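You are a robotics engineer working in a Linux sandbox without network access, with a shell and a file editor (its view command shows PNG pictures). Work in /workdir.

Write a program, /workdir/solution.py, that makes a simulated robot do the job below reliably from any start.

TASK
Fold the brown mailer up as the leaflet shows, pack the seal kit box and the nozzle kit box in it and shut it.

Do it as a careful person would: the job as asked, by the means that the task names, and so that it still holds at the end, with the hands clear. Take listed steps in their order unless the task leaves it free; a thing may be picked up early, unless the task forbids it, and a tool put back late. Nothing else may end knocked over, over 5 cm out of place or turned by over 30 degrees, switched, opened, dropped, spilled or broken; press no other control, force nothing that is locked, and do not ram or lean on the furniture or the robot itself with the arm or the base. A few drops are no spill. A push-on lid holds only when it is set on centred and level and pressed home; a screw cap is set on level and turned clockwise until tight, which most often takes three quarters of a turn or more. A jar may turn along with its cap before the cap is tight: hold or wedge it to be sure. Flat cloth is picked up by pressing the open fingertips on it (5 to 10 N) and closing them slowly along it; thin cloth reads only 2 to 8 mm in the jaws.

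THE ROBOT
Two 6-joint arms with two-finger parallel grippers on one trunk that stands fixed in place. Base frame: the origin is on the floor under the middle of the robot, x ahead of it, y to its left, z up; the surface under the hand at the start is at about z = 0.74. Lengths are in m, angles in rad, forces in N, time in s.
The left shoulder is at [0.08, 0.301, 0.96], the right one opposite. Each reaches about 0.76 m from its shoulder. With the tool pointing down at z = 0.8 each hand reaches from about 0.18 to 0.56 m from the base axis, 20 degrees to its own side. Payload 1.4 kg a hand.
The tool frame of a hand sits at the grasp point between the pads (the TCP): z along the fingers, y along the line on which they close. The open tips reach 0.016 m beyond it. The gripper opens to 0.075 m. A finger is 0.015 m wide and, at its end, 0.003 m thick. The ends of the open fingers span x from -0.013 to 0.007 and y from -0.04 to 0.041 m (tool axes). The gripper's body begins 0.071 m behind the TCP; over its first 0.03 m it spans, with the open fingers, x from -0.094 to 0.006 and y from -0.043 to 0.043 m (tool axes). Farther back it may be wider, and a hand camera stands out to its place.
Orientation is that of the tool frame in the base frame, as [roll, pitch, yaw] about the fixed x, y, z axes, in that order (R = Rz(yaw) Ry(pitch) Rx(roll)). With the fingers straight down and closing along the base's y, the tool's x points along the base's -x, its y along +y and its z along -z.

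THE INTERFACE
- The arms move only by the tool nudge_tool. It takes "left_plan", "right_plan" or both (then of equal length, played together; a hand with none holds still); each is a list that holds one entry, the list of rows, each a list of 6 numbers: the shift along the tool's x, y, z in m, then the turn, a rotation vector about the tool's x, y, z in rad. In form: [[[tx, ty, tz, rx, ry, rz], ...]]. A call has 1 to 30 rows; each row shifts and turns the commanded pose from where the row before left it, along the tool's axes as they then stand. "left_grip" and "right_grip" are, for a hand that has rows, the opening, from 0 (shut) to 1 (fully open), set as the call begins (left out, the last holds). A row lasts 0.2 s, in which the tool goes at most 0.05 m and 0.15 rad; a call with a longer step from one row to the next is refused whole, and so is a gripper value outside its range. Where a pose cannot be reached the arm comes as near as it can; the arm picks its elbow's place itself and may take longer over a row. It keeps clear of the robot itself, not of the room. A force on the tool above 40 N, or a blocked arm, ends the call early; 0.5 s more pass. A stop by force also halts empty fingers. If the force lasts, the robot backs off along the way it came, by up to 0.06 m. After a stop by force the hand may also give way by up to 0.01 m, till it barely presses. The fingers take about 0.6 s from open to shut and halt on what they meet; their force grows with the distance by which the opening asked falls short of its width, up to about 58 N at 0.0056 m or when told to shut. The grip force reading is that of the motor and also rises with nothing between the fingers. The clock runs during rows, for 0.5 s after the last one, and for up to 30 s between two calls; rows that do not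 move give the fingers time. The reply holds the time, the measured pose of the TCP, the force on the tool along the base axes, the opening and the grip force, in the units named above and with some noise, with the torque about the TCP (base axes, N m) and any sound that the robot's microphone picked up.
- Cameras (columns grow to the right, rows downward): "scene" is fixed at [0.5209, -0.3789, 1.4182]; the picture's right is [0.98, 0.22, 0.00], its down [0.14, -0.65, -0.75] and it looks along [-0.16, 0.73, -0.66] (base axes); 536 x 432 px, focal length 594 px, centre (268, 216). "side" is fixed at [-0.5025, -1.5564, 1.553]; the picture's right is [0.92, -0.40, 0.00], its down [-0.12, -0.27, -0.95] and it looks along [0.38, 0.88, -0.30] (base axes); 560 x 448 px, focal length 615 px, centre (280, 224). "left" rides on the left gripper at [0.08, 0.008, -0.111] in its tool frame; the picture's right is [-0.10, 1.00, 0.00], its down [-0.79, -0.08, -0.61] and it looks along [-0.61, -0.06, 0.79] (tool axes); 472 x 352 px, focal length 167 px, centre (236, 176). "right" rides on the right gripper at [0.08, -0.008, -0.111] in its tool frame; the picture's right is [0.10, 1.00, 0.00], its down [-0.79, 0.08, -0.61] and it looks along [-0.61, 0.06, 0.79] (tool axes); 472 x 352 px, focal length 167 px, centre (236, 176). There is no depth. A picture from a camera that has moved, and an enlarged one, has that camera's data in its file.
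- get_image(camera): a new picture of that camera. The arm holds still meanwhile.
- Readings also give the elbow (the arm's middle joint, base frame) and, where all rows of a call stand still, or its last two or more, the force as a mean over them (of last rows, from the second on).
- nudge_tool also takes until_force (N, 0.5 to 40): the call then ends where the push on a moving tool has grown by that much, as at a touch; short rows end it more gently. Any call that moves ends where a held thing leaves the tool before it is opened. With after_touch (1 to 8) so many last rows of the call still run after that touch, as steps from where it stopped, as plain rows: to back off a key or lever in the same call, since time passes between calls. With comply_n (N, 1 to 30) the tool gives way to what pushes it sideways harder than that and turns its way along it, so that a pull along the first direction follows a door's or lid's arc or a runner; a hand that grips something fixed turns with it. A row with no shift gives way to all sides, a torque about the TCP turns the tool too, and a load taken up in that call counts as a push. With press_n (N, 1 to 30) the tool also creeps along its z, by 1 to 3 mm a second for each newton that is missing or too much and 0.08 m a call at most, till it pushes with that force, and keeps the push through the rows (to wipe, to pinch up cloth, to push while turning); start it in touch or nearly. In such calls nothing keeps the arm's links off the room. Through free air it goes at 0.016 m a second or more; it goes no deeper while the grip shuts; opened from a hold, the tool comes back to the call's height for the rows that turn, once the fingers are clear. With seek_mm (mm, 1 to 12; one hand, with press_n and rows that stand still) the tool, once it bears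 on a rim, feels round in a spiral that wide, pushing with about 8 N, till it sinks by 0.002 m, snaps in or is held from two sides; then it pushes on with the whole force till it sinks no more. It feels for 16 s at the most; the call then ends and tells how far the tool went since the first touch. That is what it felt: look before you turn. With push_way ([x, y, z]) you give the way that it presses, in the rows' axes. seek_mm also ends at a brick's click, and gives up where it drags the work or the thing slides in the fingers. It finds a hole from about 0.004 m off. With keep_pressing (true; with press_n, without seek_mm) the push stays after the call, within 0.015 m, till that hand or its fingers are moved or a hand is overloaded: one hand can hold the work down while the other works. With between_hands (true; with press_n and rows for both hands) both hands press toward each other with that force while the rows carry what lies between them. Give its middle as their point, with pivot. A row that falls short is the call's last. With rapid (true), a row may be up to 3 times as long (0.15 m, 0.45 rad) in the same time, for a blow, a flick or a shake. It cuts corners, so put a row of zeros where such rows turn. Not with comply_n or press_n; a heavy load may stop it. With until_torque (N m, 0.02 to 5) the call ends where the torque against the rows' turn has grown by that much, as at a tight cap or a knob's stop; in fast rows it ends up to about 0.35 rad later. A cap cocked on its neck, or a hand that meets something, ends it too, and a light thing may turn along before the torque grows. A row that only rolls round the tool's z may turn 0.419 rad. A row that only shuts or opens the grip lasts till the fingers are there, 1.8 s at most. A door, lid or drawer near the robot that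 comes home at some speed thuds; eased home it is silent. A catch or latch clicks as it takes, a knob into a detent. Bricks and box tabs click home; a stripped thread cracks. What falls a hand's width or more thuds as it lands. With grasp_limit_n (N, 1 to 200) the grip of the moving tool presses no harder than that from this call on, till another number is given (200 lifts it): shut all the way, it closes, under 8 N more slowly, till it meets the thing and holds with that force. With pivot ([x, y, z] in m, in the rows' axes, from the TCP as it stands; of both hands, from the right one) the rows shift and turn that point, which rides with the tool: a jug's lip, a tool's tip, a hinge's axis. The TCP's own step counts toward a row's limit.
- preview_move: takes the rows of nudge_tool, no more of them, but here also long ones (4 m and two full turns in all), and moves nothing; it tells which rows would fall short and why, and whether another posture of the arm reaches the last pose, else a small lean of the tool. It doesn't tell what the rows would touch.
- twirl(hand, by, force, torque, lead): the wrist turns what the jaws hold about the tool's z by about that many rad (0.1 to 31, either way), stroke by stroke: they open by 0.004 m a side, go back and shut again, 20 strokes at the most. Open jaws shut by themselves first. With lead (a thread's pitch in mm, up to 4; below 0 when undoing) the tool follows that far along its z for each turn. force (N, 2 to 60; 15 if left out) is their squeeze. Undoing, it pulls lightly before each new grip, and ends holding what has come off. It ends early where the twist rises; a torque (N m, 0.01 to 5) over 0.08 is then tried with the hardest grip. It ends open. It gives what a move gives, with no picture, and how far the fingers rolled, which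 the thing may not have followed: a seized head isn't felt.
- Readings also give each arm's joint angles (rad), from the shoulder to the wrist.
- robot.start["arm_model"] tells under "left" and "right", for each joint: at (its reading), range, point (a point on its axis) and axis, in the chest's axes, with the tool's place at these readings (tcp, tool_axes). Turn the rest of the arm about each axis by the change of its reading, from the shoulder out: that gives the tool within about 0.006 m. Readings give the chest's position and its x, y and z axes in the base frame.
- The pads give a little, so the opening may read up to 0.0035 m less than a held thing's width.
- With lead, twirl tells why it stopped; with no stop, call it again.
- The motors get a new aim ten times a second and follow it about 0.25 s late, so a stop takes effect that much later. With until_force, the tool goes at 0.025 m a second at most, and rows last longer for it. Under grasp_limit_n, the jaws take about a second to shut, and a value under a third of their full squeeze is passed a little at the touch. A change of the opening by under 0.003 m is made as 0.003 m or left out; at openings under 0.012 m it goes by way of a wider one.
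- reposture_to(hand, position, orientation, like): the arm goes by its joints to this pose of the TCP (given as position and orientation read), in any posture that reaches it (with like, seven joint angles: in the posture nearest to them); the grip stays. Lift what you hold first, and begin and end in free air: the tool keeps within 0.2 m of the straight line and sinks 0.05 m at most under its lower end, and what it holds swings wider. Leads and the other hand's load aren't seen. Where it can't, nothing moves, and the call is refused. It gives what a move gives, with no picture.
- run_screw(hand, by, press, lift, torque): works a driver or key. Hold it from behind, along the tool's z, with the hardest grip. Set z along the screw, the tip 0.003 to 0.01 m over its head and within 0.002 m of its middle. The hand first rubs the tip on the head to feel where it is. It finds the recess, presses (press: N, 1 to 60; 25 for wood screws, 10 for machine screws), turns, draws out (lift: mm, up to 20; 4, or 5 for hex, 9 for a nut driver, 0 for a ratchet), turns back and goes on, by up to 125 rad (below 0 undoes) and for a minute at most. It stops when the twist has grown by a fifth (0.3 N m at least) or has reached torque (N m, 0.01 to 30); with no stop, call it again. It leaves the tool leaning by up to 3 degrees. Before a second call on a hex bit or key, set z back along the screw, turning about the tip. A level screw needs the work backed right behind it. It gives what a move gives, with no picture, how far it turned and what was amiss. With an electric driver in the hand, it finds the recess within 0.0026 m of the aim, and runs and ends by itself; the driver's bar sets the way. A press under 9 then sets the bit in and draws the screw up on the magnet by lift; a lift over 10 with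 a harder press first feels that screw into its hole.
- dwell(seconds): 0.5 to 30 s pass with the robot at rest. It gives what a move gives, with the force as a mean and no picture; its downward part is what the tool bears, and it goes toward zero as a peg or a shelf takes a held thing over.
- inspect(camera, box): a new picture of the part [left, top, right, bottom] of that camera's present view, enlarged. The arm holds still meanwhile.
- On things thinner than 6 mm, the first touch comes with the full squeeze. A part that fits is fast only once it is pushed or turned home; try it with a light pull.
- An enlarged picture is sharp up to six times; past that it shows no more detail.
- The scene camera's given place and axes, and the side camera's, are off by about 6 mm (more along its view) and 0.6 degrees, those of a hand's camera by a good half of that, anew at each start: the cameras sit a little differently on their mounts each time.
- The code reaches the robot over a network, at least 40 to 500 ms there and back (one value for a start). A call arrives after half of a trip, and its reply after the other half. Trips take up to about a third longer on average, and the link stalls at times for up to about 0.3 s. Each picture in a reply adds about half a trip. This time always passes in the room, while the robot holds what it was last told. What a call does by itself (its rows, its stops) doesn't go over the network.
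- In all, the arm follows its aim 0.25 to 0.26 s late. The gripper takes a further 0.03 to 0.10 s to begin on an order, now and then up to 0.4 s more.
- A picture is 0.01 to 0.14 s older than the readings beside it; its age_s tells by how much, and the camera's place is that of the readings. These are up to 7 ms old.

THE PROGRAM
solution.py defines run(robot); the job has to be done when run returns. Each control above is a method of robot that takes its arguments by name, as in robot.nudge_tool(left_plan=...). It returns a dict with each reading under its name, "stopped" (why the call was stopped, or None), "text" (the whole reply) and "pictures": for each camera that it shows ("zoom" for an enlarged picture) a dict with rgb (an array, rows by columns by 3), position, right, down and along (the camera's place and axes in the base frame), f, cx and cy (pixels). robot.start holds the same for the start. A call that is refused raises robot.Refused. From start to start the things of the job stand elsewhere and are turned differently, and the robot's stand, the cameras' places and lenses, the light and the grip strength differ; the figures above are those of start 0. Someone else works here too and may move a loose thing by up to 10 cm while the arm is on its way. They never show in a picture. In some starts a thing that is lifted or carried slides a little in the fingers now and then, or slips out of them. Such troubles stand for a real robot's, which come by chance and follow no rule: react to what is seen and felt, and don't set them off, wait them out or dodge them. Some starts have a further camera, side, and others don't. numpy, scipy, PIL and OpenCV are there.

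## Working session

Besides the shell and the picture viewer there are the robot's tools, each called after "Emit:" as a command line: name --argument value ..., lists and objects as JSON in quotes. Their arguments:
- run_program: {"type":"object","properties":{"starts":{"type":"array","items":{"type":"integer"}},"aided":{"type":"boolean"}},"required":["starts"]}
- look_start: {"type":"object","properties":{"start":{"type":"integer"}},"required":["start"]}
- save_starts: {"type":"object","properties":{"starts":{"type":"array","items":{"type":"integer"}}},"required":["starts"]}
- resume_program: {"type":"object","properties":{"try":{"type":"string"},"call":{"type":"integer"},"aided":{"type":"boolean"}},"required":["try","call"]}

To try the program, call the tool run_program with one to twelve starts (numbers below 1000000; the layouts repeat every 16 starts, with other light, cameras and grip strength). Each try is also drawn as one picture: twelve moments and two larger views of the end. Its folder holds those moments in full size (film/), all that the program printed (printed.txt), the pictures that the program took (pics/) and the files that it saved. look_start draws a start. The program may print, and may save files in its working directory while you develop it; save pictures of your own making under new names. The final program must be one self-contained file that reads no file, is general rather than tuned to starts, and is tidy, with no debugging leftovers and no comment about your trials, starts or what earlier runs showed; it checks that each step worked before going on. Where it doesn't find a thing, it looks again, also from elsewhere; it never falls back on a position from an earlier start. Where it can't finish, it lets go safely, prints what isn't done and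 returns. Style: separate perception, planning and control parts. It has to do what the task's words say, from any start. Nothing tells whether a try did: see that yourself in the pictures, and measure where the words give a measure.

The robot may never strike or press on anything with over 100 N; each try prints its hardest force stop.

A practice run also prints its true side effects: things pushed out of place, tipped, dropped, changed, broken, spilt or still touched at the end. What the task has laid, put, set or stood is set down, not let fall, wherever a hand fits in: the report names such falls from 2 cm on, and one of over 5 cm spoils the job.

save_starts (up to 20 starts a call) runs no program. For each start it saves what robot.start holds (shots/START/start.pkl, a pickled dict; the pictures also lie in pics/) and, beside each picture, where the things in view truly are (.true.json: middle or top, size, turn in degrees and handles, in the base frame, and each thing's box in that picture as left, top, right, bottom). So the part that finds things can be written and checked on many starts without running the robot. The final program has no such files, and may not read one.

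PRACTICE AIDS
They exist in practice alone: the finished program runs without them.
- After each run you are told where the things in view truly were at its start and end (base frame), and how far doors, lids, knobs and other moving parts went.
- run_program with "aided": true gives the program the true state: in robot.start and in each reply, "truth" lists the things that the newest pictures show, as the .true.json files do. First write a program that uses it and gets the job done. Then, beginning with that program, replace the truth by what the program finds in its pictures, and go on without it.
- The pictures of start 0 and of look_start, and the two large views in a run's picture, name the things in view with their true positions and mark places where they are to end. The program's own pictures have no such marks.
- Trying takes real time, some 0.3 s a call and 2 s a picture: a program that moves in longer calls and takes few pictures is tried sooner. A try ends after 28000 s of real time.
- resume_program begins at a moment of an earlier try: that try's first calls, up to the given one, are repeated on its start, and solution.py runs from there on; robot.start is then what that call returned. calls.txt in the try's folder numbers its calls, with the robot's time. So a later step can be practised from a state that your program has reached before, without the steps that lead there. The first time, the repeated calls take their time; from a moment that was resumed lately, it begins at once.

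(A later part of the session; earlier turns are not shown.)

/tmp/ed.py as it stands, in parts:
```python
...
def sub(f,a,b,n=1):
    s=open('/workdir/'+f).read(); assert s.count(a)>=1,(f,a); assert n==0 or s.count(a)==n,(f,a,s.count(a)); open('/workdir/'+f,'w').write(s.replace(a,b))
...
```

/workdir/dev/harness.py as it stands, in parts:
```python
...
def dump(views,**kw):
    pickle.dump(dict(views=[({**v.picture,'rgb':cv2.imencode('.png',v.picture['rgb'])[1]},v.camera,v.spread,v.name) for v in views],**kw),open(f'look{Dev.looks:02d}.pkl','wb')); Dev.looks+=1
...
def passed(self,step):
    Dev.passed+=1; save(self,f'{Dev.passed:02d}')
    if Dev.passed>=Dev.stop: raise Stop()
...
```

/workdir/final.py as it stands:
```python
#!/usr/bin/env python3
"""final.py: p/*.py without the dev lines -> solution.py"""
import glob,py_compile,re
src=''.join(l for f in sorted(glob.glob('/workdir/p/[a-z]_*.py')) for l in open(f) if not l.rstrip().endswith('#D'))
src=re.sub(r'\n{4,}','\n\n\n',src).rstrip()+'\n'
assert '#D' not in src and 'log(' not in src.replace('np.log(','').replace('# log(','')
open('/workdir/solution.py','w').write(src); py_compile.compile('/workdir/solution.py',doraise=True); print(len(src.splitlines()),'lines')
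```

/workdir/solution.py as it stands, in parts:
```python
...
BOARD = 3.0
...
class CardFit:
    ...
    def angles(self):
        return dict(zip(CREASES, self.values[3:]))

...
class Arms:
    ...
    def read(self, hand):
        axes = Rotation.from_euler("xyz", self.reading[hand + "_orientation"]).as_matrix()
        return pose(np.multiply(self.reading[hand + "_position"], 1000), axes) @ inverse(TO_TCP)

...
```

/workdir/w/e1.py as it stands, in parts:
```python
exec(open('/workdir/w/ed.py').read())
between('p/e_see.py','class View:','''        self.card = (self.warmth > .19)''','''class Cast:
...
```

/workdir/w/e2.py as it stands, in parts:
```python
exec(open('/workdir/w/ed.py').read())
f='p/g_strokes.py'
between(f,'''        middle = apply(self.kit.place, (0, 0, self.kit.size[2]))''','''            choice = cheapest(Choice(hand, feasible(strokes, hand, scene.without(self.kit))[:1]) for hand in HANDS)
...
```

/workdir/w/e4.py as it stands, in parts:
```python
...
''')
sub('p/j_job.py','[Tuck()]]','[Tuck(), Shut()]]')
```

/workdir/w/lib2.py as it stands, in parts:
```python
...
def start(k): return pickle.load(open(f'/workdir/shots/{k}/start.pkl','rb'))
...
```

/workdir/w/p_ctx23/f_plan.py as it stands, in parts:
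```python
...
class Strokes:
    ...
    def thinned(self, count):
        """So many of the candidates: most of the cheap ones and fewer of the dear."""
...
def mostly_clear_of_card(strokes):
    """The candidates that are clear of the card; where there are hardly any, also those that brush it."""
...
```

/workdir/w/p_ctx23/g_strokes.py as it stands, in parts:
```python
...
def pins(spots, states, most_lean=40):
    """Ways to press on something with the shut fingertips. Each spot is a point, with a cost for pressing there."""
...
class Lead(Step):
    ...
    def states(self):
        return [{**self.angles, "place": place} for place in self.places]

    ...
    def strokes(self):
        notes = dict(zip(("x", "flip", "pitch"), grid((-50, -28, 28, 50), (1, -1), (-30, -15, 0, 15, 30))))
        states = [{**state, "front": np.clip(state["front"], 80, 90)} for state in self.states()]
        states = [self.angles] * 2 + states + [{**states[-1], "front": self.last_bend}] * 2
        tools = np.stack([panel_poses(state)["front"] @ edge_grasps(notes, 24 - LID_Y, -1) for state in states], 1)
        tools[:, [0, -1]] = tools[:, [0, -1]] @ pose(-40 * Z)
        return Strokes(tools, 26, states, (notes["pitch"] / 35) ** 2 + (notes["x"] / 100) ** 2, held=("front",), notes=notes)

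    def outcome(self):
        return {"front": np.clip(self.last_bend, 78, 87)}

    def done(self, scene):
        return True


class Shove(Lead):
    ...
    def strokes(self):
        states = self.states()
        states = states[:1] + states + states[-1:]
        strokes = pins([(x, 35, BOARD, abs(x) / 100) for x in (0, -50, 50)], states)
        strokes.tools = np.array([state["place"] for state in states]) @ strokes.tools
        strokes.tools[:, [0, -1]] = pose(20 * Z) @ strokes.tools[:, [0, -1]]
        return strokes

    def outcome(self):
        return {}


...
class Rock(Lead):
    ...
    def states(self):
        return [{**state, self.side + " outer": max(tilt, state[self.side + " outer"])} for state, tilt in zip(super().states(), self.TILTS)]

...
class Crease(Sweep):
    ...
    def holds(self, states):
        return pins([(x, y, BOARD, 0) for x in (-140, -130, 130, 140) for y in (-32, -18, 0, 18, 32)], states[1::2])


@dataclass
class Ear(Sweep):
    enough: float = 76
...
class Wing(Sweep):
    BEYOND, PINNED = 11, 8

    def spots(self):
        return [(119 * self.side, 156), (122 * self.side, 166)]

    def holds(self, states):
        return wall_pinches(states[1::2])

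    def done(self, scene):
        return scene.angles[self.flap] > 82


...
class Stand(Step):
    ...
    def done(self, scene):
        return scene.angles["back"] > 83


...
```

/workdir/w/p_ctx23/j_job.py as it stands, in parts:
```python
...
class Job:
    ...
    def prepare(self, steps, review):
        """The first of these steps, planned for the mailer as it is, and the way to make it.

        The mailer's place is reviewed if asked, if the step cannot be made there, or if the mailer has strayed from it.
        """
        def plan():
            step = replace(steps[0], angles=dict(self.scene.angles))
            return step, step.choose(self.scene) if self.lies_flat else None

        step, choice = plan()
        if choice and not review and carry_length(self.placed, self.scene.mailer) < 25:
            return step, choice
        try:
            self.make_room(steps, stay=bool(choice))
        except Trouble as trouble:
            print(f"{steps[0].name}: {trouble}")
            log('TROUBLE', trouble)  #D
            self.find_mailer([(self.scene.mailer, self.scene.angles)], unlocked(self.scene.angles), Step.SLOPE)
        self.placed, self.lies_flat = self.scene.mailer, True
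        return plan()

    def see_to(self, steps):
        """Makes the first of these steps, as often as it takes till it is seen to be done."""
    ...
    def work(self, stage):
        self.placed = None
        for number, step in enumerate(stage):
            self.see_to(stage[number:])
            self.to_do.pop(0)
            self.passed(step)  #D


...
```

```bash
cd /workdir; cat > /tmp/e5.py <<'E'
exec(open('/workdir/w/ed.py').read())
sub('p/g_strokes.py','''        return pins([(x, y, BOARD, 0) for x in (-140, -130, 130, 140) for y in (-32, -18, 0, 18, 32)], states[1::2])
''','''        return pins([(x, y, BOARD, 0) for x in (-140, -130, 130, 140) for y in (-32, -18, 0, 18, 32)], states[1::2])

    def done(self, scene):
        return scene.angles[self.flap] > 80
''')
sub('p/g_strokes.py','''    def outcome(self):
        return {self.flap: 88}

    def done(self, scene):
        return scene.angles[self.flap] > 76
''','''    def outcome(self):
        return {self.flap: 88}
''')
sub('p/g_strokes.py','return scene.angles["back"] > 83','return scene.angles["back"] > 77')
sub('p/g_strokes.py','    BEYOND, PINNED = 11, 8\n','    BEYOND, PINNED, ATTEMPTS = 11, 8, 14\n')
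sub('p/j_job.py','if choice and not review and carry_length','if choice and choice.cost < 8 and not review and carry_length')
sub('p/j_job.py',"The mailer's place is reviewed if asked, if the step cannot be made there, or if the mailer has strayed from it.","The mailer's place is reviewed if asked, if the step can hardly be made there, or if the mailer has strayed from it.")
E
python3 /tmp/e5.py; ./final.py; python3 - <<'E'
import ast,re,collections
src=open('/workdir/solution.py').read(); t=ast.parse(src)
words=collections.Counter(re.findall(r'[A-Za-z_]\w*',re.sub(r'#.*','',src)))
defs=[]
for n in ast.walk(t):
    if isinstance(n,(ast.FunctionDef,ast.ClassDef)): defs.append(n.name)
    if isinstance(n,(ast.Module,ast.ClassDef)):
        for s in n.body:
            if isinstance(s,(ast.Assign,ast.AnnAssign)):
                for x in ast.walk(s.targets[0] if isinstance(s,ast.Assign) else s.target):
                    if isinstance(x,ast.Name): defs.append(x.id)
    if isinstance(n,(ast.Import,ast.ImportFrom)): defs+=[a.asname or a.name for a in n.names]
c=collections.Counter(defs)
print('unused',[d for d in c if words[d]<=c[d] and not d.startswith('__')])
for f in ast.walk(t):
    if isinstance(f,ast.FunctionDef):
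        st={x.id for x in ast.walk(f) if isinstance(x,ast.Name) and isinstance(x.ctx,ast.Store)}|{a.arg for a in f.args.args}; ld={x.id for x in ast.walk(f) if isinstance(x,ast.Name) and isinstance(x.ctx,ast.Load)}
        u=st-ld-{'_','self','cls'}
        if u: print('  unused local',f.name,u)
import builtins
allst={x.id for x in ast.walk(t) if isinstance(x,ast.Name) and isinstance(x.ctx,ast.Store)}|set(defs)|{a.arg for f in ast.walk(t) if isinstance(f,ast.arguments) for a in f.args+f.kwonlyargs+[z for z in (f.vararg,f.kwarg) if z]}|{h.name for h in ast.walk(t) if isinstance(h,ast.ExceptHandler)}
print('undefined',{x.id for x in ast.walk(t) if isinstance(x,ast.Name) and isinstance(x.ctx,ast.Load)}-allst-set(dir(builtins)))
attrs={x.attr for x in ast.walk(t) if isinstance(x,ast.Attribute) and isinstance(x.ctx,ast.Store)}; loads={x.attr for x in ast.walk(t) if isinstance(x,ast.Attribute) and isinstance(x.ctx,ast.Load)}
print('attrs never read',attrs-loads)
print('self attrs not defined',{x.attr for x in ast.walk(t) if isinstance(x,ast.Attribute) and isinstance(x.value,ast.Name) and x.value.id=='self'}-attrs-set(defs))
print('longest',max(map(len,src.splitlines())),sum(len(l)>150 for l in src.splitlines()),sum(len(l)>140 for l in src.splitlines()))
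E
grep -n -i "trial\|start [0-9]\|earlier run\|debug\|todo\|hack\|tuned\|measured\|observed\|print(\|open(\|truth" solution.py; grep -n "^# [A-Z]" solution.py; sed -n 1,32p solution.py
```

```text
unused ['use_truth']
  unused local passed {'step'}
  unused local holds {'states'}
  unused local done {'scene'}
  unused local force {'notes'}
  unused local rate {'scene'}
undefined set()
attrs never read set()
self attrs not defined set()
longest 232 25 51
677:        trials = np.tile(self.values, (len(candidates), 1))
678:        trials[:, index] = candidates
679:        self.values = max(trials, key=score)
778:            trials = np.r_[fit.values[index], np.arange(-10, 131, 7) if span == 1 else fit.values[index] + np.arange(-9, 10, 3)]
779:            fit.scan(index, np.minimum(trials, 92 if name == "lid" else 140), likely)
1944:        return [Reopen("lid"), Wing("left wing"), Wing("right wing")]
1993:class Reopen(Sweep):
3074:            print(f"{step.name}: {trouble}")
3123:            print(f"{steps[0].name}: {trouble}")
3161:        print("The mailer is folded, packed and shut.")
3163:        print(f"Stopped: {trouble}. Not done: {', '.join(job.to_do)}.")
3174:LOG=open('log.txt','w')
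3175:def log(*a): print(*[round(float(x),2) if isinstance(x,(float,np.floating)) else x for x in a],file=LOG,flush=True)
3181:    T=np.eye(4); n=0; k=0; things={}; tilt=0; cams={}; truth=[]; aided=False; watch=(); step=None; passed=0; looks=0; angles={}; dry=False; t0=time.time(); use_truth=True; stop=99
3185:    if r['pictures'] if 'pictures' in r else False: Dev.truth=Dev.truth+r.get('truth',[])
3190:def absorb(truth,scene):
3192:    for t in truth:
3208:    s=Scene(scene.mailer,dict(scene.angles),None); absorb(Dev.truth,s); return s
3220:    pickle.dump(dict(views=[({**v.picture,'rgb':cv2.imencode('.png',v.picture['rgb'])[1]},v.camera,v.spread,v.name) for v in views],**kw),open(f'look{Dev.looks:02d}.pkl','wb')); Dev.looks+=1
3224:        t=true_scene(s); e=xyw(inverse(t.mailer)@s.mailer); out=f'ERR {e} '+' '.join(f'{short(k)}{v-t.angles[k]:+.0f}' for k,v in s.angles.items() if abs(v-t.angles[k])>3.5); Dev.truth=[]
3228:def views(self,points=None): Dev.truth=[]; return _views(self,points)
3231:    Dev.truth=[]; P=card_points(self.scene.angles); c=(P.min(0)+P.max(0))/2 if c is None else c; half=half or np.ptp(P,axis=0).max()*.6
3260:        lenses={n:{**{k:p[k] for k in('f','cx','cy')},'rgb':p['rgb'].shape[:2]} for n,p in self.eyes.lenses.items()}),open(name+'.st','wb'))
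3278:    j=Job(robot); t=time.time(); Dev.aided='truth' in robot.start
3282:        s=Scene(None,{},None); absorb(robot.start['truth'],s); first=s.mailer; absorb(Dev.truth[-60:],s); log('moved',xyw(s.mailer)-xyw(first))
3306:        t=true_scene(self.scene); hand='left' if views[1].name=='right' else 'right'; a=self.arms; Dev.truth=[]
3309:    if Dev.aided: dump(views,guesses=[(self.scene.mailer,g) for g in guesses],loose=['lid','tuck'],truth=(t.mailer,t.angles))
31:# Geometry: poses and solids. These functions take stacks of poses as well as single ones.
178:# Geometry: the arms
310:# Geometry: the mailer
311:# Its frame lies on the table under the middle of the floor panel: x to the right, y toward the lid.
401:# Perception: where the hands truly are
465:# Perception: pictures
578:# Perception: the mailer
831:# Perception: the kit boxes and whatever else is on the table
937:# Planning: what is where, and clear ways for the arms
1149:# Planning: choosing among ways to make a stroke
1378:# Planning: where to look from
1430:# Planning: holding and moving the mailer
1556:# Planning: the strokes that fold the card
2045:# Planning: packing
2157:# Planning: where the mailer lies for each stage of the work
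2267:# Control
2872:# The job
"""Fold the brown mailer, pack the two kit boxes in it and shut it.

Parts: geometry (arms, mailer), perception, planning, control, and the job itself.
Lengths are in mm and angles in degrees, except for joint angles (rad) and at the robot's interface.
A pose is a 4x4 matrix. A hand's pose has the tool's axes and sits midway between the fingertips.
"""
import itertools
import re
from contextlib import suppress
from dataclasses import dataclass, field, replace
from functools import cached_property, lru_cache, partial

import cv2
import numpy as np
from scipy import ndimage
from scipy.optimize import least_squares
from scipy.spatial import ConvexHull, cKDTree
from scipy.spatial.transform import Rotation

HANDS = ("left", "right")
OTHER = {"left": "right", "right": "left"}
X, Y, Z = np.eye(3)
TABLE_Z = 740.0


class Trouble(Exception):
    """A step of the job cannot be done or did not work."""


# ======================================================================================
# Geometry: poses and solids. These functions take stacks of poses as well as single ones.
# ======================================================================================Traceback (most recent call last):
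  File "/workdir/./final.py", line 6, in <module>
    assert '#D' not in src and 'log(' not in src.replace('np.log(','').replace('# log(','')
           ^^^^^^^^^^^^^^^^^^^^^^^^^^^^^^^^^^^^^^^^^^^^^^^^^^^^^^^^^^^^^^^^^^^^^^^^^^^^^^^^
AssertionError
```

```bash
cd /workdir; grep -n "#D" p/*.py | grep -v "#D$" | cut -c1-200; grep -n "log(" p/*.py | grep -v "#D$" | cut -c1-200
```

```text
p/e_see.py:5:FULL = float(np.log(257))       # a log colour above this has run out of range
p/e_see.py:9:    """The colour cast of one camera, as log(red / blue) of what is white, learnt from all of its pictures so far."""
p/e_see.py:10:    CARD, GREY, TABLE = .37, .04, -.31          # log(red / blue) in white light
p/e_see.py:38:        red, green, blue = np.log(cv2.GaussianBlur(picture["rgb"].astype(np.float32), (0, 0), .7) + 8).transpose(2, 0, 1)
```

```bash
cd /workdir; sed -i "s/.replace('# log(','')/.replace('log(red','')/" final.py; ./final.py; cat > w/tidy.py <<'E'
import ast,re,collections
src=open('/workdir/solution.py').read(); t=ast.parse(src)
words=collections.Counter(re.findall(r'[A-Za-z_]\w*',re.sub(r'#.*','',src)))
defs=[]
for n in ast.walk(t):
    if isinstance(n,(ast.FunctionDef,ast.ClassDef)): defs.append(n.name)
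    if isinstance(n,(ast.Module,ast.ClassDef)):
        for s in n.body:
            if isinstance(s,(ast.Assign,ast.AnnAssign)):
                for x in ast.walk(s.targets[0] if isinstance(s,ast.Assign) else s.target):
                    if isinstance(x,ast.Name): defs.append(x.id)
    if isinstance(n,(ast.Import,ast.ImportFrom)): defs+=[a.asname or a.name for a in n.names]
c=collections.Counter(defs)
loads={x.attr for x in ast.walk(t) if isinstance(x,ast.Attribute) and isinstance(x.ctx,ast.Load)}; names={x.id for x in ast.walk(t) if isinstance(x,ast.Name) and isinstance(x.ctx,ast.Load)}
print('unused',[d for d in c if d not in loads|names and not d.startswith('__')])
for f in ast.walk(t):
    if isinstance(f,ast.FunctionDef):
        st={x.id for x in ast.walk(f) if isinstance(x,ast.Name) and isinstance(x.ctx,ast.Store)}|{a.arg for a in f.args.args}; ld={x.id for x in ast.walk(f) if isinstance(x,ast.Name) and isinstance(x.ctx,ast.Load)}
        u=st-ld-{'_','self','cls'}
        if u: print('  unused local',f.name,f.lineno,u)
import builtins
allst={x.id for x in ast.walk(t) if isinstance(x,ast.Name) and isinstance(x.ctx,ast.Store)}|set(defs)|{a.arg for f in ast.walk(t) if isinstance(f,ast.arguments) for a in f.args+f.kwonlyargs+[z for z in (f.vararg,f.kwarg) if z]}|{h.name for h in ast.walk(t) if isinstance(h,ast.ExceptHandler)}
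print('undefined',names-allst-set(dir(builtins)))
attrs={x.attr for x in ast.walk(t) if isinstance(x,ast.Attribute) and isinstance(x.ctx,ast.Store)}
print('attrs never read',attrs-loads)
print('self attrs not defined',{x.attr for x in ast.walk(t) if isinstance(x,ast.Attribute) and isinstance(x.value,ast.Name) and x.value.id=='self'}-attrs-set(defs))
print('longest',max(map(len,src.splitlines())),sum(len(l)>150 for l in src.splitlines()),sum(len(l)>140 for l in src.splitlines()))
E
python3 w/tidy.py; grep -n -i "trial\|start [0-9]\|earlier run\|debug\|todo\|hack\|tuned\|measured\|observed\|print(\|open(\|truth" solution.py; grep -n "#D$" p/*.py | grep -v "self.note(\|log(" | cut -c1-170; awk 'length>148{print FILENAME":"FNR": "$0}' solution.py
```

```text
3122 lines
unused ['run']
  unused local holds 1329 {'states'}
  unused local done 1507 {'scene'}
  unused local force 2000 {'notes'}
  unused local rate 2106 {'scene'}
  unused local work 3103 {'step'}
undefined set()
attrs never read set()
self attrs not defined set()
longest 190 8 28
675:        trials = np.tile(self.values, (len(candidates), 1))
676:        trials[:, index] = candidates
677:        self.values = max(trials, key=score)
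776:            trials = np.r_[fit.values[index], np.arange(-10, 131, 7) if span == 1 else fit.values[index] + np.arange(-9, 10, 3)]
777:            fit.scan(index, np.minimum(trials, 92 if name == "lid" else 140), likely)
1940:        return [Reopen("lid"), Wing("left wing"), Wing("right wing")]
1989:class Reopen(Sweep):
3033:            print(f"{step.name}: {trouble}")
3080:            print(f"{steps[0].name}: {trouble}")
3116:        print("The mailer is folded, packed and shut.")
3118:        print(f"Stopped: {trouble}. Not done: {', '.join(job.to_do)}.")
p/e_see.py:360:    locate_camera.fit = fit  #D
p/i_hands.py:102:            w0 = arms.opening(hand)  #D
p/i_hands.py:264:        self.watched(views, guesses, fit)  #D
p/j_job.py:95:        dump(views, blank=scene.mailer, kits=[kit.place for kit in self.kits])  #D
p/j_job.py:109:        dump(views, kit=kit.name, place=place, found=found)  #D
p/j_job.py:144:            report(self, views, guesses, loose, fit)  #D
p/j_job.py:193:            dump(views, guesses=[(scene.mailer, scene.angles)], loose=[])  #D
p/j_job.py:282:            self.passed(step)  #D
solution.py:697:         return Edges(which, lift, normals, pixels + shift[:, None] * normals, scale, on_card, found, np.abs(view.sample(view.evidence, pixels[:, None] - 3 * normals[:, None], 0))[:, 0] > .5)
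solution.py:710:             scale, on_card, found, shown = (np.concatenate([getattr(edges, name) for edges in all_edges]) for name in ("scale", "on_card", "found", "shown"))
solution.py:717:                 change = -np.linalg.solve(information, (slopes.T * weights) @ misses + (self.values - self.expected)[free] / self.spreads[free] ** 2)
solution.py:1340:         return mostly_clear_of_card(replace(strokes.thinned(6000), press=self.PRESS)), holds and mostly_clear_of_card(replace(holds, press=self.PINNED))
solution.py:1414:             ((np.degrees(np.arcsin(unit(eyes)[:, 2])) - slope) / (.4 * slope)) ** 2 + 2 * (1 + tools[:, 2, 2]) + (solve(hand, tools)[:, 5] / 2) ** 2)
solution.py:1878:         strokes = Strokes(np.stack([far, near, *tools, self.rolled(tools[-1], 12)], 1), np.stack(openings[:1] * 2 + openings + [openings[-1] + 20], 1),
solution.py:1947:             (8, 118, .4), (14, 119, .2), (20, 120, 0), (27, 120, -.3), (35, 120, -.5), (41, 120, -.5), (47, 120, -.5), (55, 120, -.5), (63, 120, -.5))]
solution.py:1949:             (68, 118, 36, 0, 3), (70, 101, 22, 46, 3.5), (72, 100, 10, 50, 4), (75, 98, 2, 54, 5), (79, 96, 0, 62, 6), (85, 92, 0, 70, 6.5), (92, 88, 0, 70, 7))]
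solution.py:2064:         return Strokes(np.stack([over, placed, placed, over], 1), (width, width, width + 8, width + 8), [self.angles, yielded, yielded, self.angles],
solution.py:2129:             spots = [(*apply(place, (out / 2 + share * np.cross(Z, out) + Z) * (length, width, height)), .5 + 3 * abs(share)) for share in (-.25, 0, .25)]
solution.py:2985:                 fit = max((fit_mailer(views, [(place, angles) for angles in shapes], loose) for place in search_mailer(views, shapes[0], scene.mailer)),
```

```bash
cd /workdir; cat > /tmp/e6.py <<'E'
exec(open('/workdir/w/ed.py').read())
import re,glob,ast,io,tokenize
s=open('/workdir/p/e_see.py').read(); open('/workdir/p/e_see.py','w').write(re.sub(r'\btrials\b','variants',s))
sub('p/j_job.py','''        for number, step in enumerate(stage):
            self.see_to(stage[number:])
            self.to_do.pop(0)
            self.passed(step)  #D''','''        for number in range(len(stage)):
            self.see_to(stage[number:])
            self.to_do.pop(0)
            self.passed(stage[number])  #D''')
sub('p/f_plan.py','''        return mostly_clear_of_card(replace(strokes.thinned(6000), press=self.PRESS)), holds and mostly_clear_of_card(replace(holds, press=self.PINNED))''',
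'''        return (mostly_clear_of_card(replace(strokes.thinned(6000), press=self.PRESS)),
                holds and mostly_clear_of_card(replace(holds, press=self.PINNED)))''')
W=136
for f in sorted(glob.glob('/workdir/p/[a-z]_*.py')):
    src=open(f).read(); ref=ast.dump(ast.parse(src)); skip=set()
    while True:
        lines=src.split('\n'); n=next((i for i,l in enumerate(lines) if len(l)>W and not l.endswith('#D') and l not in skip),None)
        if n is None: break
        stack=[]; opts=[]
        toks=list(tokenize.generate_tokens(io.StringIO(src).readline))
        for a,b in zip(toks,toks[1:]):
            if a.type==tokenize.OP and a.string in '([{': stack.append(a.end[1] if b.type!=tokenize.NL else len(lines[b.end[0]])-len(lines[b.end[0]].lstrip()))
            elif a.type==tokenize.OP and a.string in ')]}': stack.pop()
            if a.end[0]==n+1 and b.start[0]==n+1 and stack and b.type not in(tokenize.NL,tokenize.COMMENT):
                kind=0 if b.string in('for',) else .2 if a.string==',' else .3 if b.string=='if' else .5 if a.string in('+','or','and') and b.start[1]>a.end[1] else None
                if kind is None: continue
                head,tail=lines[n][:a.end[1]],' '*stack[-1]+lines[n][b.start[1]:]
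                if len(head)<=W and len(tail)<=W and len(head)>60: opts.append((len(stack)+kind+abs(len(head)-100)/200,head,tail))
        if not opts: skip.add(lines[n]); print('LEFT',f[-12:],lines[n]); continue
        _,head,tail=min(opts); lines[n:n+1]=[head,tail]; src='\n'.join(lines); print(head.strip()[-50:],'⏎',tail.strip()[:50])
    assert ast.dump(ast.parse(src))==ref; open(f,'w').write(src)
E
python3 /tmp/e6.py | cut -c1-190; ./final.py; python3 w/tidy.py | tail -1
```

```text
s(SHOULDER[hand], place_of(upper), place_of(fore), ⏎ apply(fore, FOREARM), *[place_of(wrist)] * 2), -2)
d, blue + Cast.CARD + cast), red), np.where(table, ⏎ np.maximum(blue, red - Cast.TABLE - cast), blue)
p_to_card(poses, eye, np.vstack([points - outward, ⏎ points + lift[:, None] * normal + 2.5 * across])),
+ shift[:, None] * normals, scale, on_card, found, ⏎ np.abs(view.sample(view.evidence, pixels[:, None] 
ixels(RIMS.placed(poses, edges.which, edges.lift), ⏎ camera) - edges.pixels) * edges.normals).sum(1)
ate([getattr(edges, name) for edges in all_edges]) ⏎ for name in ("scale", "on_card", "found", "shown")
sses(self.values + .02 * step, all_edges) - misses ⏎ for step in np.eye(len(self.values))[free]]).T / .
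solve(information, (slopes.T * weights) @ misses + ⏎ (self.values - self.expected)[free] / self.spreads
50), view.pixels(apply(places, points)), 0).sum(1) ⏎ for view in views)
LEFT r/p/e_see.py     """The pose nearby at which the box's outline best covers its colours, or None if no picture bears it out. Card may hide it in part."""
ly(place, kit.corners * scale)[None], view.camera) ⏎ for scale in (1, (1.5, 1.9, 1)))
.outline, np.full(len(panel.outline), BOARD / 2)]) ⏎ for name, panel in PANELS.items()]
x=.25, fy=.25, interpolation=cv2.INTER_AREA) > .75 ⏎ for mask in (seen, seen | covered))
cost[shuffled], kind="stable")][np.arange(count) + ⏎ (share * (len(self) - count)).astype(int)]]
t=strokes.cost + 1.2 * np.exp(-(carry_length(tool, ⏎ scene.mailer @ strokes.tools[:, 0]) / 50) ** 2))
(arm_gap(arm_parts(hand, q, openings), other_arm), ⏎ arm_gap(pressing_parts(hand, q, openings, strokes.
ols[np.argsort(-in_sight(tools @ mount, outline) + ⏎ np.linalg.norm(place_of(tools) - middle, axis=1) /
 / (.4 * slope)) ** 2 + 2 * (1 + tools[:, 2, 2]) + ⏎ (solve(hand, tools)[:, 5] / 2) ** 2)
e in SIDES for name in ("outer", "top", "inner")), ⏎ notes={"at": corner})
LEFT g_strokes.py     The last station is where the wall is taken. The front wall is then stood just short of upright, or the side walls would catch on it.
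le})["front"] @ edge_grasps(notes, 24 - LID_Y, -1) ⏎ for angle in [0] * len(states) + [lean]]
90 * SIDES[side]) @ pose((HALF_DEPTH - 84.5) * Y), ⏎ SIDES[side] * vec(-25, -10, 5), 1.5, side_panels(s
 " outer": max(tilt, state[self.side + " outer"])} ⏎ for state, tilt in zip(super().states(), self.TILT
) / 7, held=(PANELS[self.flap].parent, self.flap), ⏎ notes=notes, press=self.PRESS)
 (1, -1) for x in (130, 138) for y in (-32, -18)], ⏎ states[6:10])
state(angle))[self.flap], self.axes(notes, angle), ⏎ notes["spot"], shank(1, -1), gap)
self.angles] * 2 + [{**self.angles, "back": angle} ⏎ for angle in ((self.angles["back"] + UPRIGHT) / 2,
ar, near, *tools, self.rolled(tools[-1], 12)], 1), ⏎ np.stack(openings[:1] * 2 + openings + [openings[-
(16, 25, 75, 75, .6, 2.2), (8, 45, 75, 75, .8, 2), ⏎ (2, 62, 75, 75, .8, 1.9), (-2, 80, 75, 75, .9, 2),
6, 20, 25, 1.3, 3.2), (4, 116, -16, 10, 1.3, 3.6)) ⏎ if station[1] >= min(self.angles["tuck"], 110)]
), (27, 120, -.3), (35, 120, -.5), (41, 120, -.5), ⏎ (47, 120, -.5), (55, 120, -.5), (63, 120, -.5))]
6, 3.5), (72, 100, 10, 50, 4), (75, 98, 2, 54, 5), ⏎ (79, 96, 0, 62, 6), (85, 92, 0, 70, 6.5), (92, 88,
poses["tuck"], (0, TUCK_END - beyond * cos(slope), ⏎ -beyond * sin(slope))) + TIP_THICKNESS * sin(max(l
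(notes, *station) for station in stations], 1), 0, ⏎ [self.state(angle) for angle, _ in stations],
, over], 1), (width, width, width + 8, width + 8), ⏎ [self.angles, yielded, yielded, self.angles],
LEFT g_strokes.py         """Fingertips on the top of the box, or leaning fingers, which would slide there, over an edge. The notes hold the way out over it."""
) * (length, width, height)), .5 + 3 * abs(share)) ⏎ for share in (-.25, 0, .25)]
strokes.notes["grasp"][:, 2, 2] < -cos(22))).any() ⏎ for strokes in takers.values())
hand] = short_of(*aims[hand][count - 1:count + 1], ⏎ 1000 * float(metres), np.degrees(float(rad))), 1
e({hand: [Way(upright, -3 * Z)]}, swing=4, rest=4, ⏎ grasp_limit_n=8)      # a wall that has slid in th
) @ tool, mailer[:3, :3] @ wrap.force(station))]}, ⏎ step=9, rest=int(station[1] > 100),
LEFT p/i_hands.py         arms, hand, at, (_, *way, _) = self.arms, choice.hand, choice.notes["at"], pose(offset) @ self.scene.mailer @ choice.stroke.tools[0]
e, place_of(drag.kit.place) - choice.notes["kit"], ⏎ 4 if choice.notes["out"].any() else 6) @ drag.kit.
 self.hoist, Sweep: self.sweep, Shove: self.shove, ⏎ Lead: self.lead, Stand: self.stand, Wrap: self.wra
ws, [(place, angles) for angles in shapes], loose) ⏎ for place in search_mailer(views, shapes[0], scene
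unt], angles=dict(scene.angles)) for kind in kinds ⏎ for count in (15, 12, 9, 6, 4))
3165 lines
longest 142 0 1
```

```bash
cd /workdir && ls -la solution.py && wc -l solution.py && python3 w/tidy.py | tail -5; cat dryall.sh; cat final.py | head -40
```

```text
-rw-r--r-- 1 agent agent 162066 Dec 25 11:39 solution.py
3165 solution.py
  unused local rate 2140 {'scene'}
undefined set()
attrs never read set()
self attrs not defined set()
longest 142 0 1
#!/bin/bash
# dryall.sh STATES...: dry runs, two at a time; results in /tmp/dry_*/log.txt
export OMP_NUM_THREADS=1 OPENBLAS_NUM_THREADS=1
printf '%s\n' "$@" | xargs -P2 -I{} sh -c './dry.py {} >/dev/null 2>&1'
#!/usr/bin/env python3
"""final.py: p/*.py without the dev lines -> solution.py"""
import glob,py_compile,re
src=''.join(l for f in sorted(glob.glob('/workdir/p/[a-z]_*.py')) for l in open(f) if not l.rstrip().endswith('#D'))
src=re.sub(r'\n{4,}','\n\n\n',src).rstrip()+'\n'
assert '#D' not in src and 'log(' not in src.replace('np.log(','').replace('log(red','')
open('/workdir/solution.py','w').write(src); py_compile.compile('/workdir/solution.py',doraise=True); print(len(src.splitlines()),'lines')
```

```bash
cd /workdir && time ./dryall.sh runs/106_start132/03.st runs/106_start115/12.st; for d in /tmp/dry_106_start132* /tmp/dry_106_start115*; do echo == $d; tail -15 $d/log.txt | cut -c1-200; done; sed -n 2130,2160p solution.py
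```

```text
== /tmp/dry_106_start132
   saved 20 call 802
   places 8395 4251 tried 10 rough 2.34 best 3.47 folding the right wing
MOVE [340. 160.  20.] [380. 100.  50.]
STEP moving the mailer left 0.1 x=-28.0 flip=-1.0 pitch=0.0
STEP folding the left wing right 0.4 spot=[-119.  156.] follow=0.0
   saved 21 call 836
STEP folding the right wing left 0.9 spot=[119. 156.] follow=0.2
   saved 22 call 855
   places 8591 5783 tried 1 rough 1.16 best 2.8 shutting the lid
MOVE [380. 100.  50.] [380. 100.  50.]
STEP shutting the lid right 1.6 x=-20.0 flip=1.0 pitch=20.0
   saved 23 call 887
   saved 24 call 887
FINISHED
calls 887 took 209.24
== /tmp/dry_106_start115
   saved 20 call 785
   places 8159 4067 tried 21 rough 0.38 best 4.05 folding the right wing
MOVE [360. -60. -30.] [400.  40. -60.]
STEP moving the mailer right 0.1 x=28.0 flip=-1.0 pitch=0.0
STEP folding the left wing left 0.7 spot=[-119.  156.] follow=0.0
   saved 21 call 818
STEP folding the right wing right 1.1 spot=[119. 156.] follow=0.0
   saved 22 call 839
   places 8527 6080 tried 1 rough 0.03 best 1.34 shutting the lid
MOVE [400.  40. -60.] [400.  40. -60.]
STEP shutting the lid left 0.6 x=0.0 flip=1.0 pitch=10.0
   saved 23 call 872
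   saved 24 call 872
FINISHED
calls 872 took 120.37
    kit: Kit
    OVERHANG = 14

    @property
    def name(self):
        return f"drawing the {self.kit.name} nearer"

    def strokes(self):
        return pins([(0, 0, 300, 0)], [self.angles] * 2)

    def rate(self, places, scene):
        return np.zeros(len(places))

    def shifts(self, scene):
        """Shifts along a clear way to a place within easy reach and with room round it, the best first."""
        x, y = grid(*[range(-300, 301, 20)] * 2)
        shifts, ground = np.c_[x, y, 0 * x], scene.without(self.kit).ground.with_blocks(blocks(scene.points()))
        rim = apply(self.kit.place, along_edges(self.kit.corners[[0, 2, 6, 4]], 15))
        ways = rim + np.linspace(0, 1, 12)[:, None, None] * shifts[:, None, None]
        room = np.minimum(ground.at(ground.room, ways), ground.at(ground.support, ways)).min(-1)
        reach = np.min([np.linalg.norm((place_of(self.kit.place) + shifts - SHOULDER[hand])[:, :2], axis=1) for hand in HANDS], 0)
        cost = np.hypot(x, y) / 200 + np.maximum(np.abs(reach - 390) - 90, 0) / 25 + np.maximum(70 - room[:, -1], 0) / 20
        cost[(room.min(1) < min(room[0, 0], 20)) | (np.hypot(x, y) < 30)] = np.inf
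        order, sector = np.argsort(cost), np.c_[np.degrees(np.arctan2(y, x)) // 20, np.hypot(x, y) > 110]
        firsts = order[np.sort(np.unique(sector[order], axis=0, return_index=True)[1])]
        return [(shifts[number], cost[number]) for number in firsts[:14] if np.isfinite(cost[number])]

    def presses(self):
        """Fingertips on the top of the box, or leaning fingers, which would slide there, over an edge. The notes hold the way out over it."""
        place, (length, width, height), states = self.kit.place, self.kit.size, [self.angles] * 6
        presses = pins([(*apply(place, (x, 0, height)), abs(x) / 10) for x in (0, -12, 12)], states, 30)
real	3m30.652s
user	5m23.125s
sys	0m2.013s
```

```bash
cd /workdir && ./final.py && cp solution.py w/solution_clean_107.py && ls runs | sed 's/.*start//' | sort -n | uniq | tr '\n' ' '
```

```text
3165 lines
0 8 9 12 15 16 17 18 19 20 21 22 23 24 25 26 27 28 29 30 31 32 33 34 35 36 38 39 40 41 43 46 47 48 49 50 51 52 54 55 58 60 61 62 63 64 65 66 67 68 69 70 71 72 73 74 75 76 77 78 79 82 83 84 85 86 89 93 95 96 97 98 100 101 102 103 104 107 109 110 111 112 114 115 116 117 118 121 122 124 126 127 128 130 132 133 134 143 
```

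Emit:
run_program --starts '[200,201,202,203,204,205,206,207,208,209,210,211]' --aided false

```text
start 200: the program ran to its end; ended at 1811 s after 966 calls; force stops 1, the hardest at 40 N; side effects: none; picture: runs/107_start200/film.png
truly, at the start (base frame, m): brown mailer middle [0.412, -0.061, 0.741], turned -128.0 degrees; seal kit box middle [0.732, 0.028, 0.75], turned -110.0 degrees; brown mailer inside top [0.415, -0.063, 0.743], turned -128.0 degrees; nozzle kit box middle [0.356, -0.317, 0.75], turned -75.0 degrees; brown mailer right inner wall middle [0.295, -0.209, 0.741], turned to -0.0 degrees (shut 90.0, open 0.0); brown mailer right wall top middle [0.316, -0.182, 0.741], turned to -0.0 degrees (shut 90.0, open 0.0); brown mailer right outer wall middle [0.338, -0.155, 0.741], turned to -0.0 degrees (shut 90.0, open 0.0); brown mailer right back ear middle [0.409, -0.196, 0.741], turned to 0.0 degrees (shut 90.0, open 0.0); inlet valve middle [0.217, -0.334, 0.753], turned -135.0 degrees; port cap middle [0.176, -0.279, 0.751], turned -135.0 degrees; inlet valve middle [0.26, -0.377, 0.753], turned -110.0 degrees; brown mailer right front ear middle [0.281, -0.095, 0.741], turned to -0.0 degrees (shut 90.0, open 0.0); brown mailer right lid wing middle [0.479, -0.241, 0.741], turned to 0.0 degrees (shut 90.0, open 0.0); inlet valve middle [0.302, -0.419, 0.753], turned -85.0 degrees; brown mailer back wall middle [0.477, -0.112, 0.741], turned to -0.0 degrees (shut 90.0, open 0.0); brown mailer front wall middle [0.347, -0.01, 0.741], turned to 0.0 degrees (shut 90.0, open 0.0)
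truly, at the end (base frame, m): brown mailer middle [0.449, -0.099, 0.741], turned -130.0 degrees; seal kit box middle [0.676, -0.031, 0.75], turned -108.0 degrees; brown mailer inside top [0.452, -0.102, 0.743], turned -130.0 degrees; nozzle kit box middle [0.356, -0.317, 0.75], turned -75.0 degrees; brown mailer left back ear middle [0.526, -0.052, 0.772], turned to 89.4 degrees (shut 90.0, open 0.0); brown mailer left lid wing middle [0.551, -0.054, 0.854], turned to 0.2 degrees (shut 90.0, open 0.0); brown mailer left outer wall middle [0.505, -0.031, 0.773], turned to 89.6 degrees (shut 90.0, open 0.0); brown mailer left inner wall middle [0.501, -0.037, 0.773], turned to 84.7 degrees (shut 90.0, open 0.0); brown mailer left wall top middle [0.503, -0.034, 0.804], turned to 94.6 degrees (shut 90.0, open 0.0); brown mailer left front ear middle [0.481, -0.015, 0.772], turned to 89.5 degrees (shut 90.0, open 0.0); brown mailer back wall middle [0.489, -0.132, 0.773], turned to 89.4 degrees (shut 90.0, open 0.0); brown mailer lid middle [0.487, -0.131, 0.854], turned to 3.9 degrees (shut 90.0, open 0.0); inlet valve middle [0.302, -0.419, 0.753], turned -85.0 degrees; inlet valve middle [0.26, -0.377, 0.753], turned -110.0 degrees; leaflet middle [0.375, -0.627, 0.873], turned -135.0 degrees; brown mailer front wall middle [0.409, -0.067, 0.773], turned to 89.9 degrees (shut 90.0, open 0.0)
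truly, parts that move: brown mailer right inner wall turns from 90 (shut) to 0 (open) degrees: -0 at the start, -0.1 to 109.4 on the way, 85 at the end; brown mailer right wall top turns from 90 (shut) to 0 (open) degrees: -0 at the start, -0.1 to 99.2 on the way, 94.3 at the end; brown mailer right outer wall turns from 90 (shut) to 0 (open) degrees: -0 at the start, -0.1 to 90.5 on the way, 89.6 at the end; brown mailer right back ear turns from 90 (shut) to 0 (open) degrees: 0 at the start, -23.1 to 154.9 on the way, 89.4 at the end; brown mailer right front ear turns from 90 (shut) to 0 (open) degrees: -0 at the start, -23.2 to 158.2 on the way, 89.5 at the end; brown mailer right lid wing turns from 90 (shut) to 0 (open) degrees: 0 at the start, 0 to 0.3 on the way, 0.2 at the end; brown mailer back wall turns from 90 (shut) to 0 (open) degrees: -0 at the start, -0 to 146.1 on the way, 89.4 at the end; brown mailer front wall turns from 90 (shut) to 0 (open) degrees: 0 at the start, 0 to 146.5 on the way, 89.9 at the end
 from after the stop); the commanded pose is now the measured one
raising the tuck flap: the tuck flap did not come up
drawing the seal kit box nearer: the left hand has no clear way in or out
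moving the mailer: the left hand has no clear way in or out
moving the mailer: the left hand has no clear way in or out
moving the mailer: the left hand has no clear way in or out
moving the mailer: the left hand has no clear way in or out
moving the mailer: the left hand has no clear way in or out
moving the mailer: the left hand has no clear way in or out
moving the mailer: the left hand has no clear way in or out
moving the mailer: the left hand has no clear way in or out
drawing the seal kit box nearer: the left hand has no clear way in or out
moving the mailer: the left hand has no clear way in or out
moving the mailer: the left hand has no clear way in or out
moving the mailer: the left hand has no clear way in or out
moving the mailer: the left hand has no clear way in or out
moving the mailer: the left hand has no clear way in or out
moving the mailer: the left hand has no clear way in or out
moving the mailer: the left hand has no clear way in or out
moving the mailer: the left hand has no clear way in or out
drawing the seal kit box nearer: the left hand has no clear way in or out
moving the mailer: the left hand has no clear way in or out
moving the mailer: the left hand has no clear way in or out
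drawing the seal kit box nearer: no arm can move the mailer
drawing the seal kit box nearer: the left hand has no clear way in or out
drawing the seal kit box nearer: no arm can move the mailer
drawing the seal kit box nearer: the left hand has no clear way in or out
drawing the seal kit box nearer: no arm can move the mailer
drawing the seal kit box nearer: the left hand has no clear way in or out
drawing the seal kit box nearer: no arm can move the mailer
drawing the seal kit box nearer: the left hand has no clear way in or out
drawing the seal kit box nearer: no arm can move the mailer
drawing the seal kit box nearer: the left hand has no clear way in or out
drawing the seal kit box nearer: no arm can move the mailer
drawing the seal kit box nearer: the left hand has no clear way in or out
Stopped: drawing the seal kit box nearer did not work. Not done: drawing the seal kit box nearer, packing the seal kit box, drawing the nozzle kit box nearer, packing the nozzle kit box, folding the left wing, folding the right wing, shutting the lid, pressing the lid home.

start 201: the program ran to its end; ended at 2201 s after 889 calls; force stops 0; side effects: none; picture: runs/107_start201/film.png
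truly, at the start (base frame, m): brown mailer middle [0.389, -0.088, 0.741], turned -99.0 degrees; seal kit box middle [0.572, 0.161, 0.75], turned -174.0 degrees; brown mailer inside top [0.393, -0.089, 0.743], turned -99.0 degrees; nozzle kit box middle [0.255, -0.316, 0.75], turned -52.0 degrees; brown mailer right wall top middle [0.365, -0.241, 0.741], turned to -0.0 degrees (shut 90.0, open 0.0); brown mailer right inner wall middle [0.36, -0.275, 0.741], turned to -0.0 degrees (shut 90.0, open 0.0); brown mailer right front ear middle [0.292, -0.182, 0.741], turned to -0.0 degrees (shut 90.0, open 0.0); brown mailer right outer wall middle [0.371, -0.207, 0.741], turned to -0.0 degrees (shut 90.0, open 0.0); brown mailer right back ear middle [0.453, -0.207, 0.741], turned to 0.0 degrees (shut 90.0, open 0.0); brown mailer front wall middle [0.308, -0.075, 0.741], turned to 0.0 degrees (shut 90.0, open 0.0); inlet valve middle [0.182, -0.37, 0.753], turned -135.0 degrees; inlet valve middle [0.224, -0.412, 0.753], turned -110.0 degrees; inlet valve middle [0.267, -0.455, 0.753], turned -85.0 degrees; brown mailer back wall middle [0.471, -0.101, 0.741], turned to -0.0 degrees (shut 90.0, open 0.0); brown mailer right lid wing middle [0.536, -0.213, 0.741], turned to 0.0 degrees (shut 90.0, open 0.0); brown mailer left front ear middle [0.325, 0.031, 0.741], turned to -0.0 degrees (shut 90.0, open 0.0)
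truly, at the end (base frame, m): brown mailer middle [0.309, -0.112, 0.741], turned -71.0 degrees; seal kit box middle [0.305, -0.111, 0.753], turned 108.0 degrees; brown mailer inside top [0.313, -0.11, 0.743], turned -71.0 degrees; nozzle kit box middle [0.307, -0.117, 0.773], turned -72.0 degrees; inlet valve middle [0.224, -0.412, 0.753], turned -110.0 degrees; inlet valve middle [0.267, -0.455, 0.753], turned -85.0 degrees; inlet valve middle [0.182, -0.37, 0.753], turned -135.0 degrees; leaflet middle [0.34, -0.662, 0.873], turned -135.0 degrees; brown mailer right wall top middle [0.337, -0.192, 0.805], turned to 85.6 degrees (shut 90.0, open 0.0); brown mailer right front ear middle [0.309, -0.202, 0.772], turned to 89.4 degrees (shut 90.0, open 0.0); brown mailer right outer wall middle [0.338, -0.196, 0.773], turned to 89.6 degrees (shut 90.0, open 0.0); brown mailer right inner wall middle [0.335, -0.189, 0.774], turned to 93.7 degrees (shut 90.0, open 0.0); brown mailer right lid wing middle [0.336, -0.184, 0.779], turned to 89.1 degrees (shut 90.0, open 0.0); brown mailer right back ear middle [0.363, -0.183, 0.771], turned to 89.5 degrees (shut 90.0, open 0.0); outlet valve middle [0.062, -0.66, 0.753], turned -85.0 degrees; brown mailer front wall middle [0.26, -0.128, 0.773], turned to 89.2 degrees (shut 90.0, open 0.0)
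truly, parts that move: brown mailer right wall top turns from 90 (shut) to 0 (open) degrees: -0 at the start, -0.1 to 99 on the way, 85.6 at the end; brown mailer right inner wall turns from 90 (shut) to 0 (open) degrees: -0 at the start, -0.1 to 110.5 on the way, 93.7 at the end; brown mailer right front ear turns from 90 (shut) to 0 (open) degrees: -0 at the start, -28.1 to 159.7 on the way, 89.4 at the end; brown mailer right outer wall turns from 90 (shut) to 0 (open) degrees: -0 at the start, -0.1 to 90.5 on the way, 89.6 at the end; brown mailer right back ear turns from 90 (shut) to 0 (open) degrees: 0 at the start, -25.4 to 157.5 on the way, 89.5 at the end; brown mailer front wall turns from 90 (shut) to 0 (open) degrees: 0 at the start, 0 to 148.7 on the way, 89.2 at the end; brown mailer back wall turns from 90 (shut) to 0 (open) degrees: -0 at the start, -0.1 to 146.9 on the way, 91.2 at the end; brown mailer right lid wing turns from 90 (shut) to 0 (open) degrees: 0 at the start, -0.3 to 148.6 on the way, 89.1 at the end
raising the front flap: the front flap did not come up
raising the tuck flap: the tuck flap did not come up
raising the tuck flap: the tuck flap did not come up
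raising the tuck flap: the tuck flap did not come up
The mailer is folded, packed and shut.

start 202: the program ran to its end; ended at 1929 s after 919 calls; force stops 1, the hardest at 40 N; side effects: none; picture: runs/107_start202/film.png
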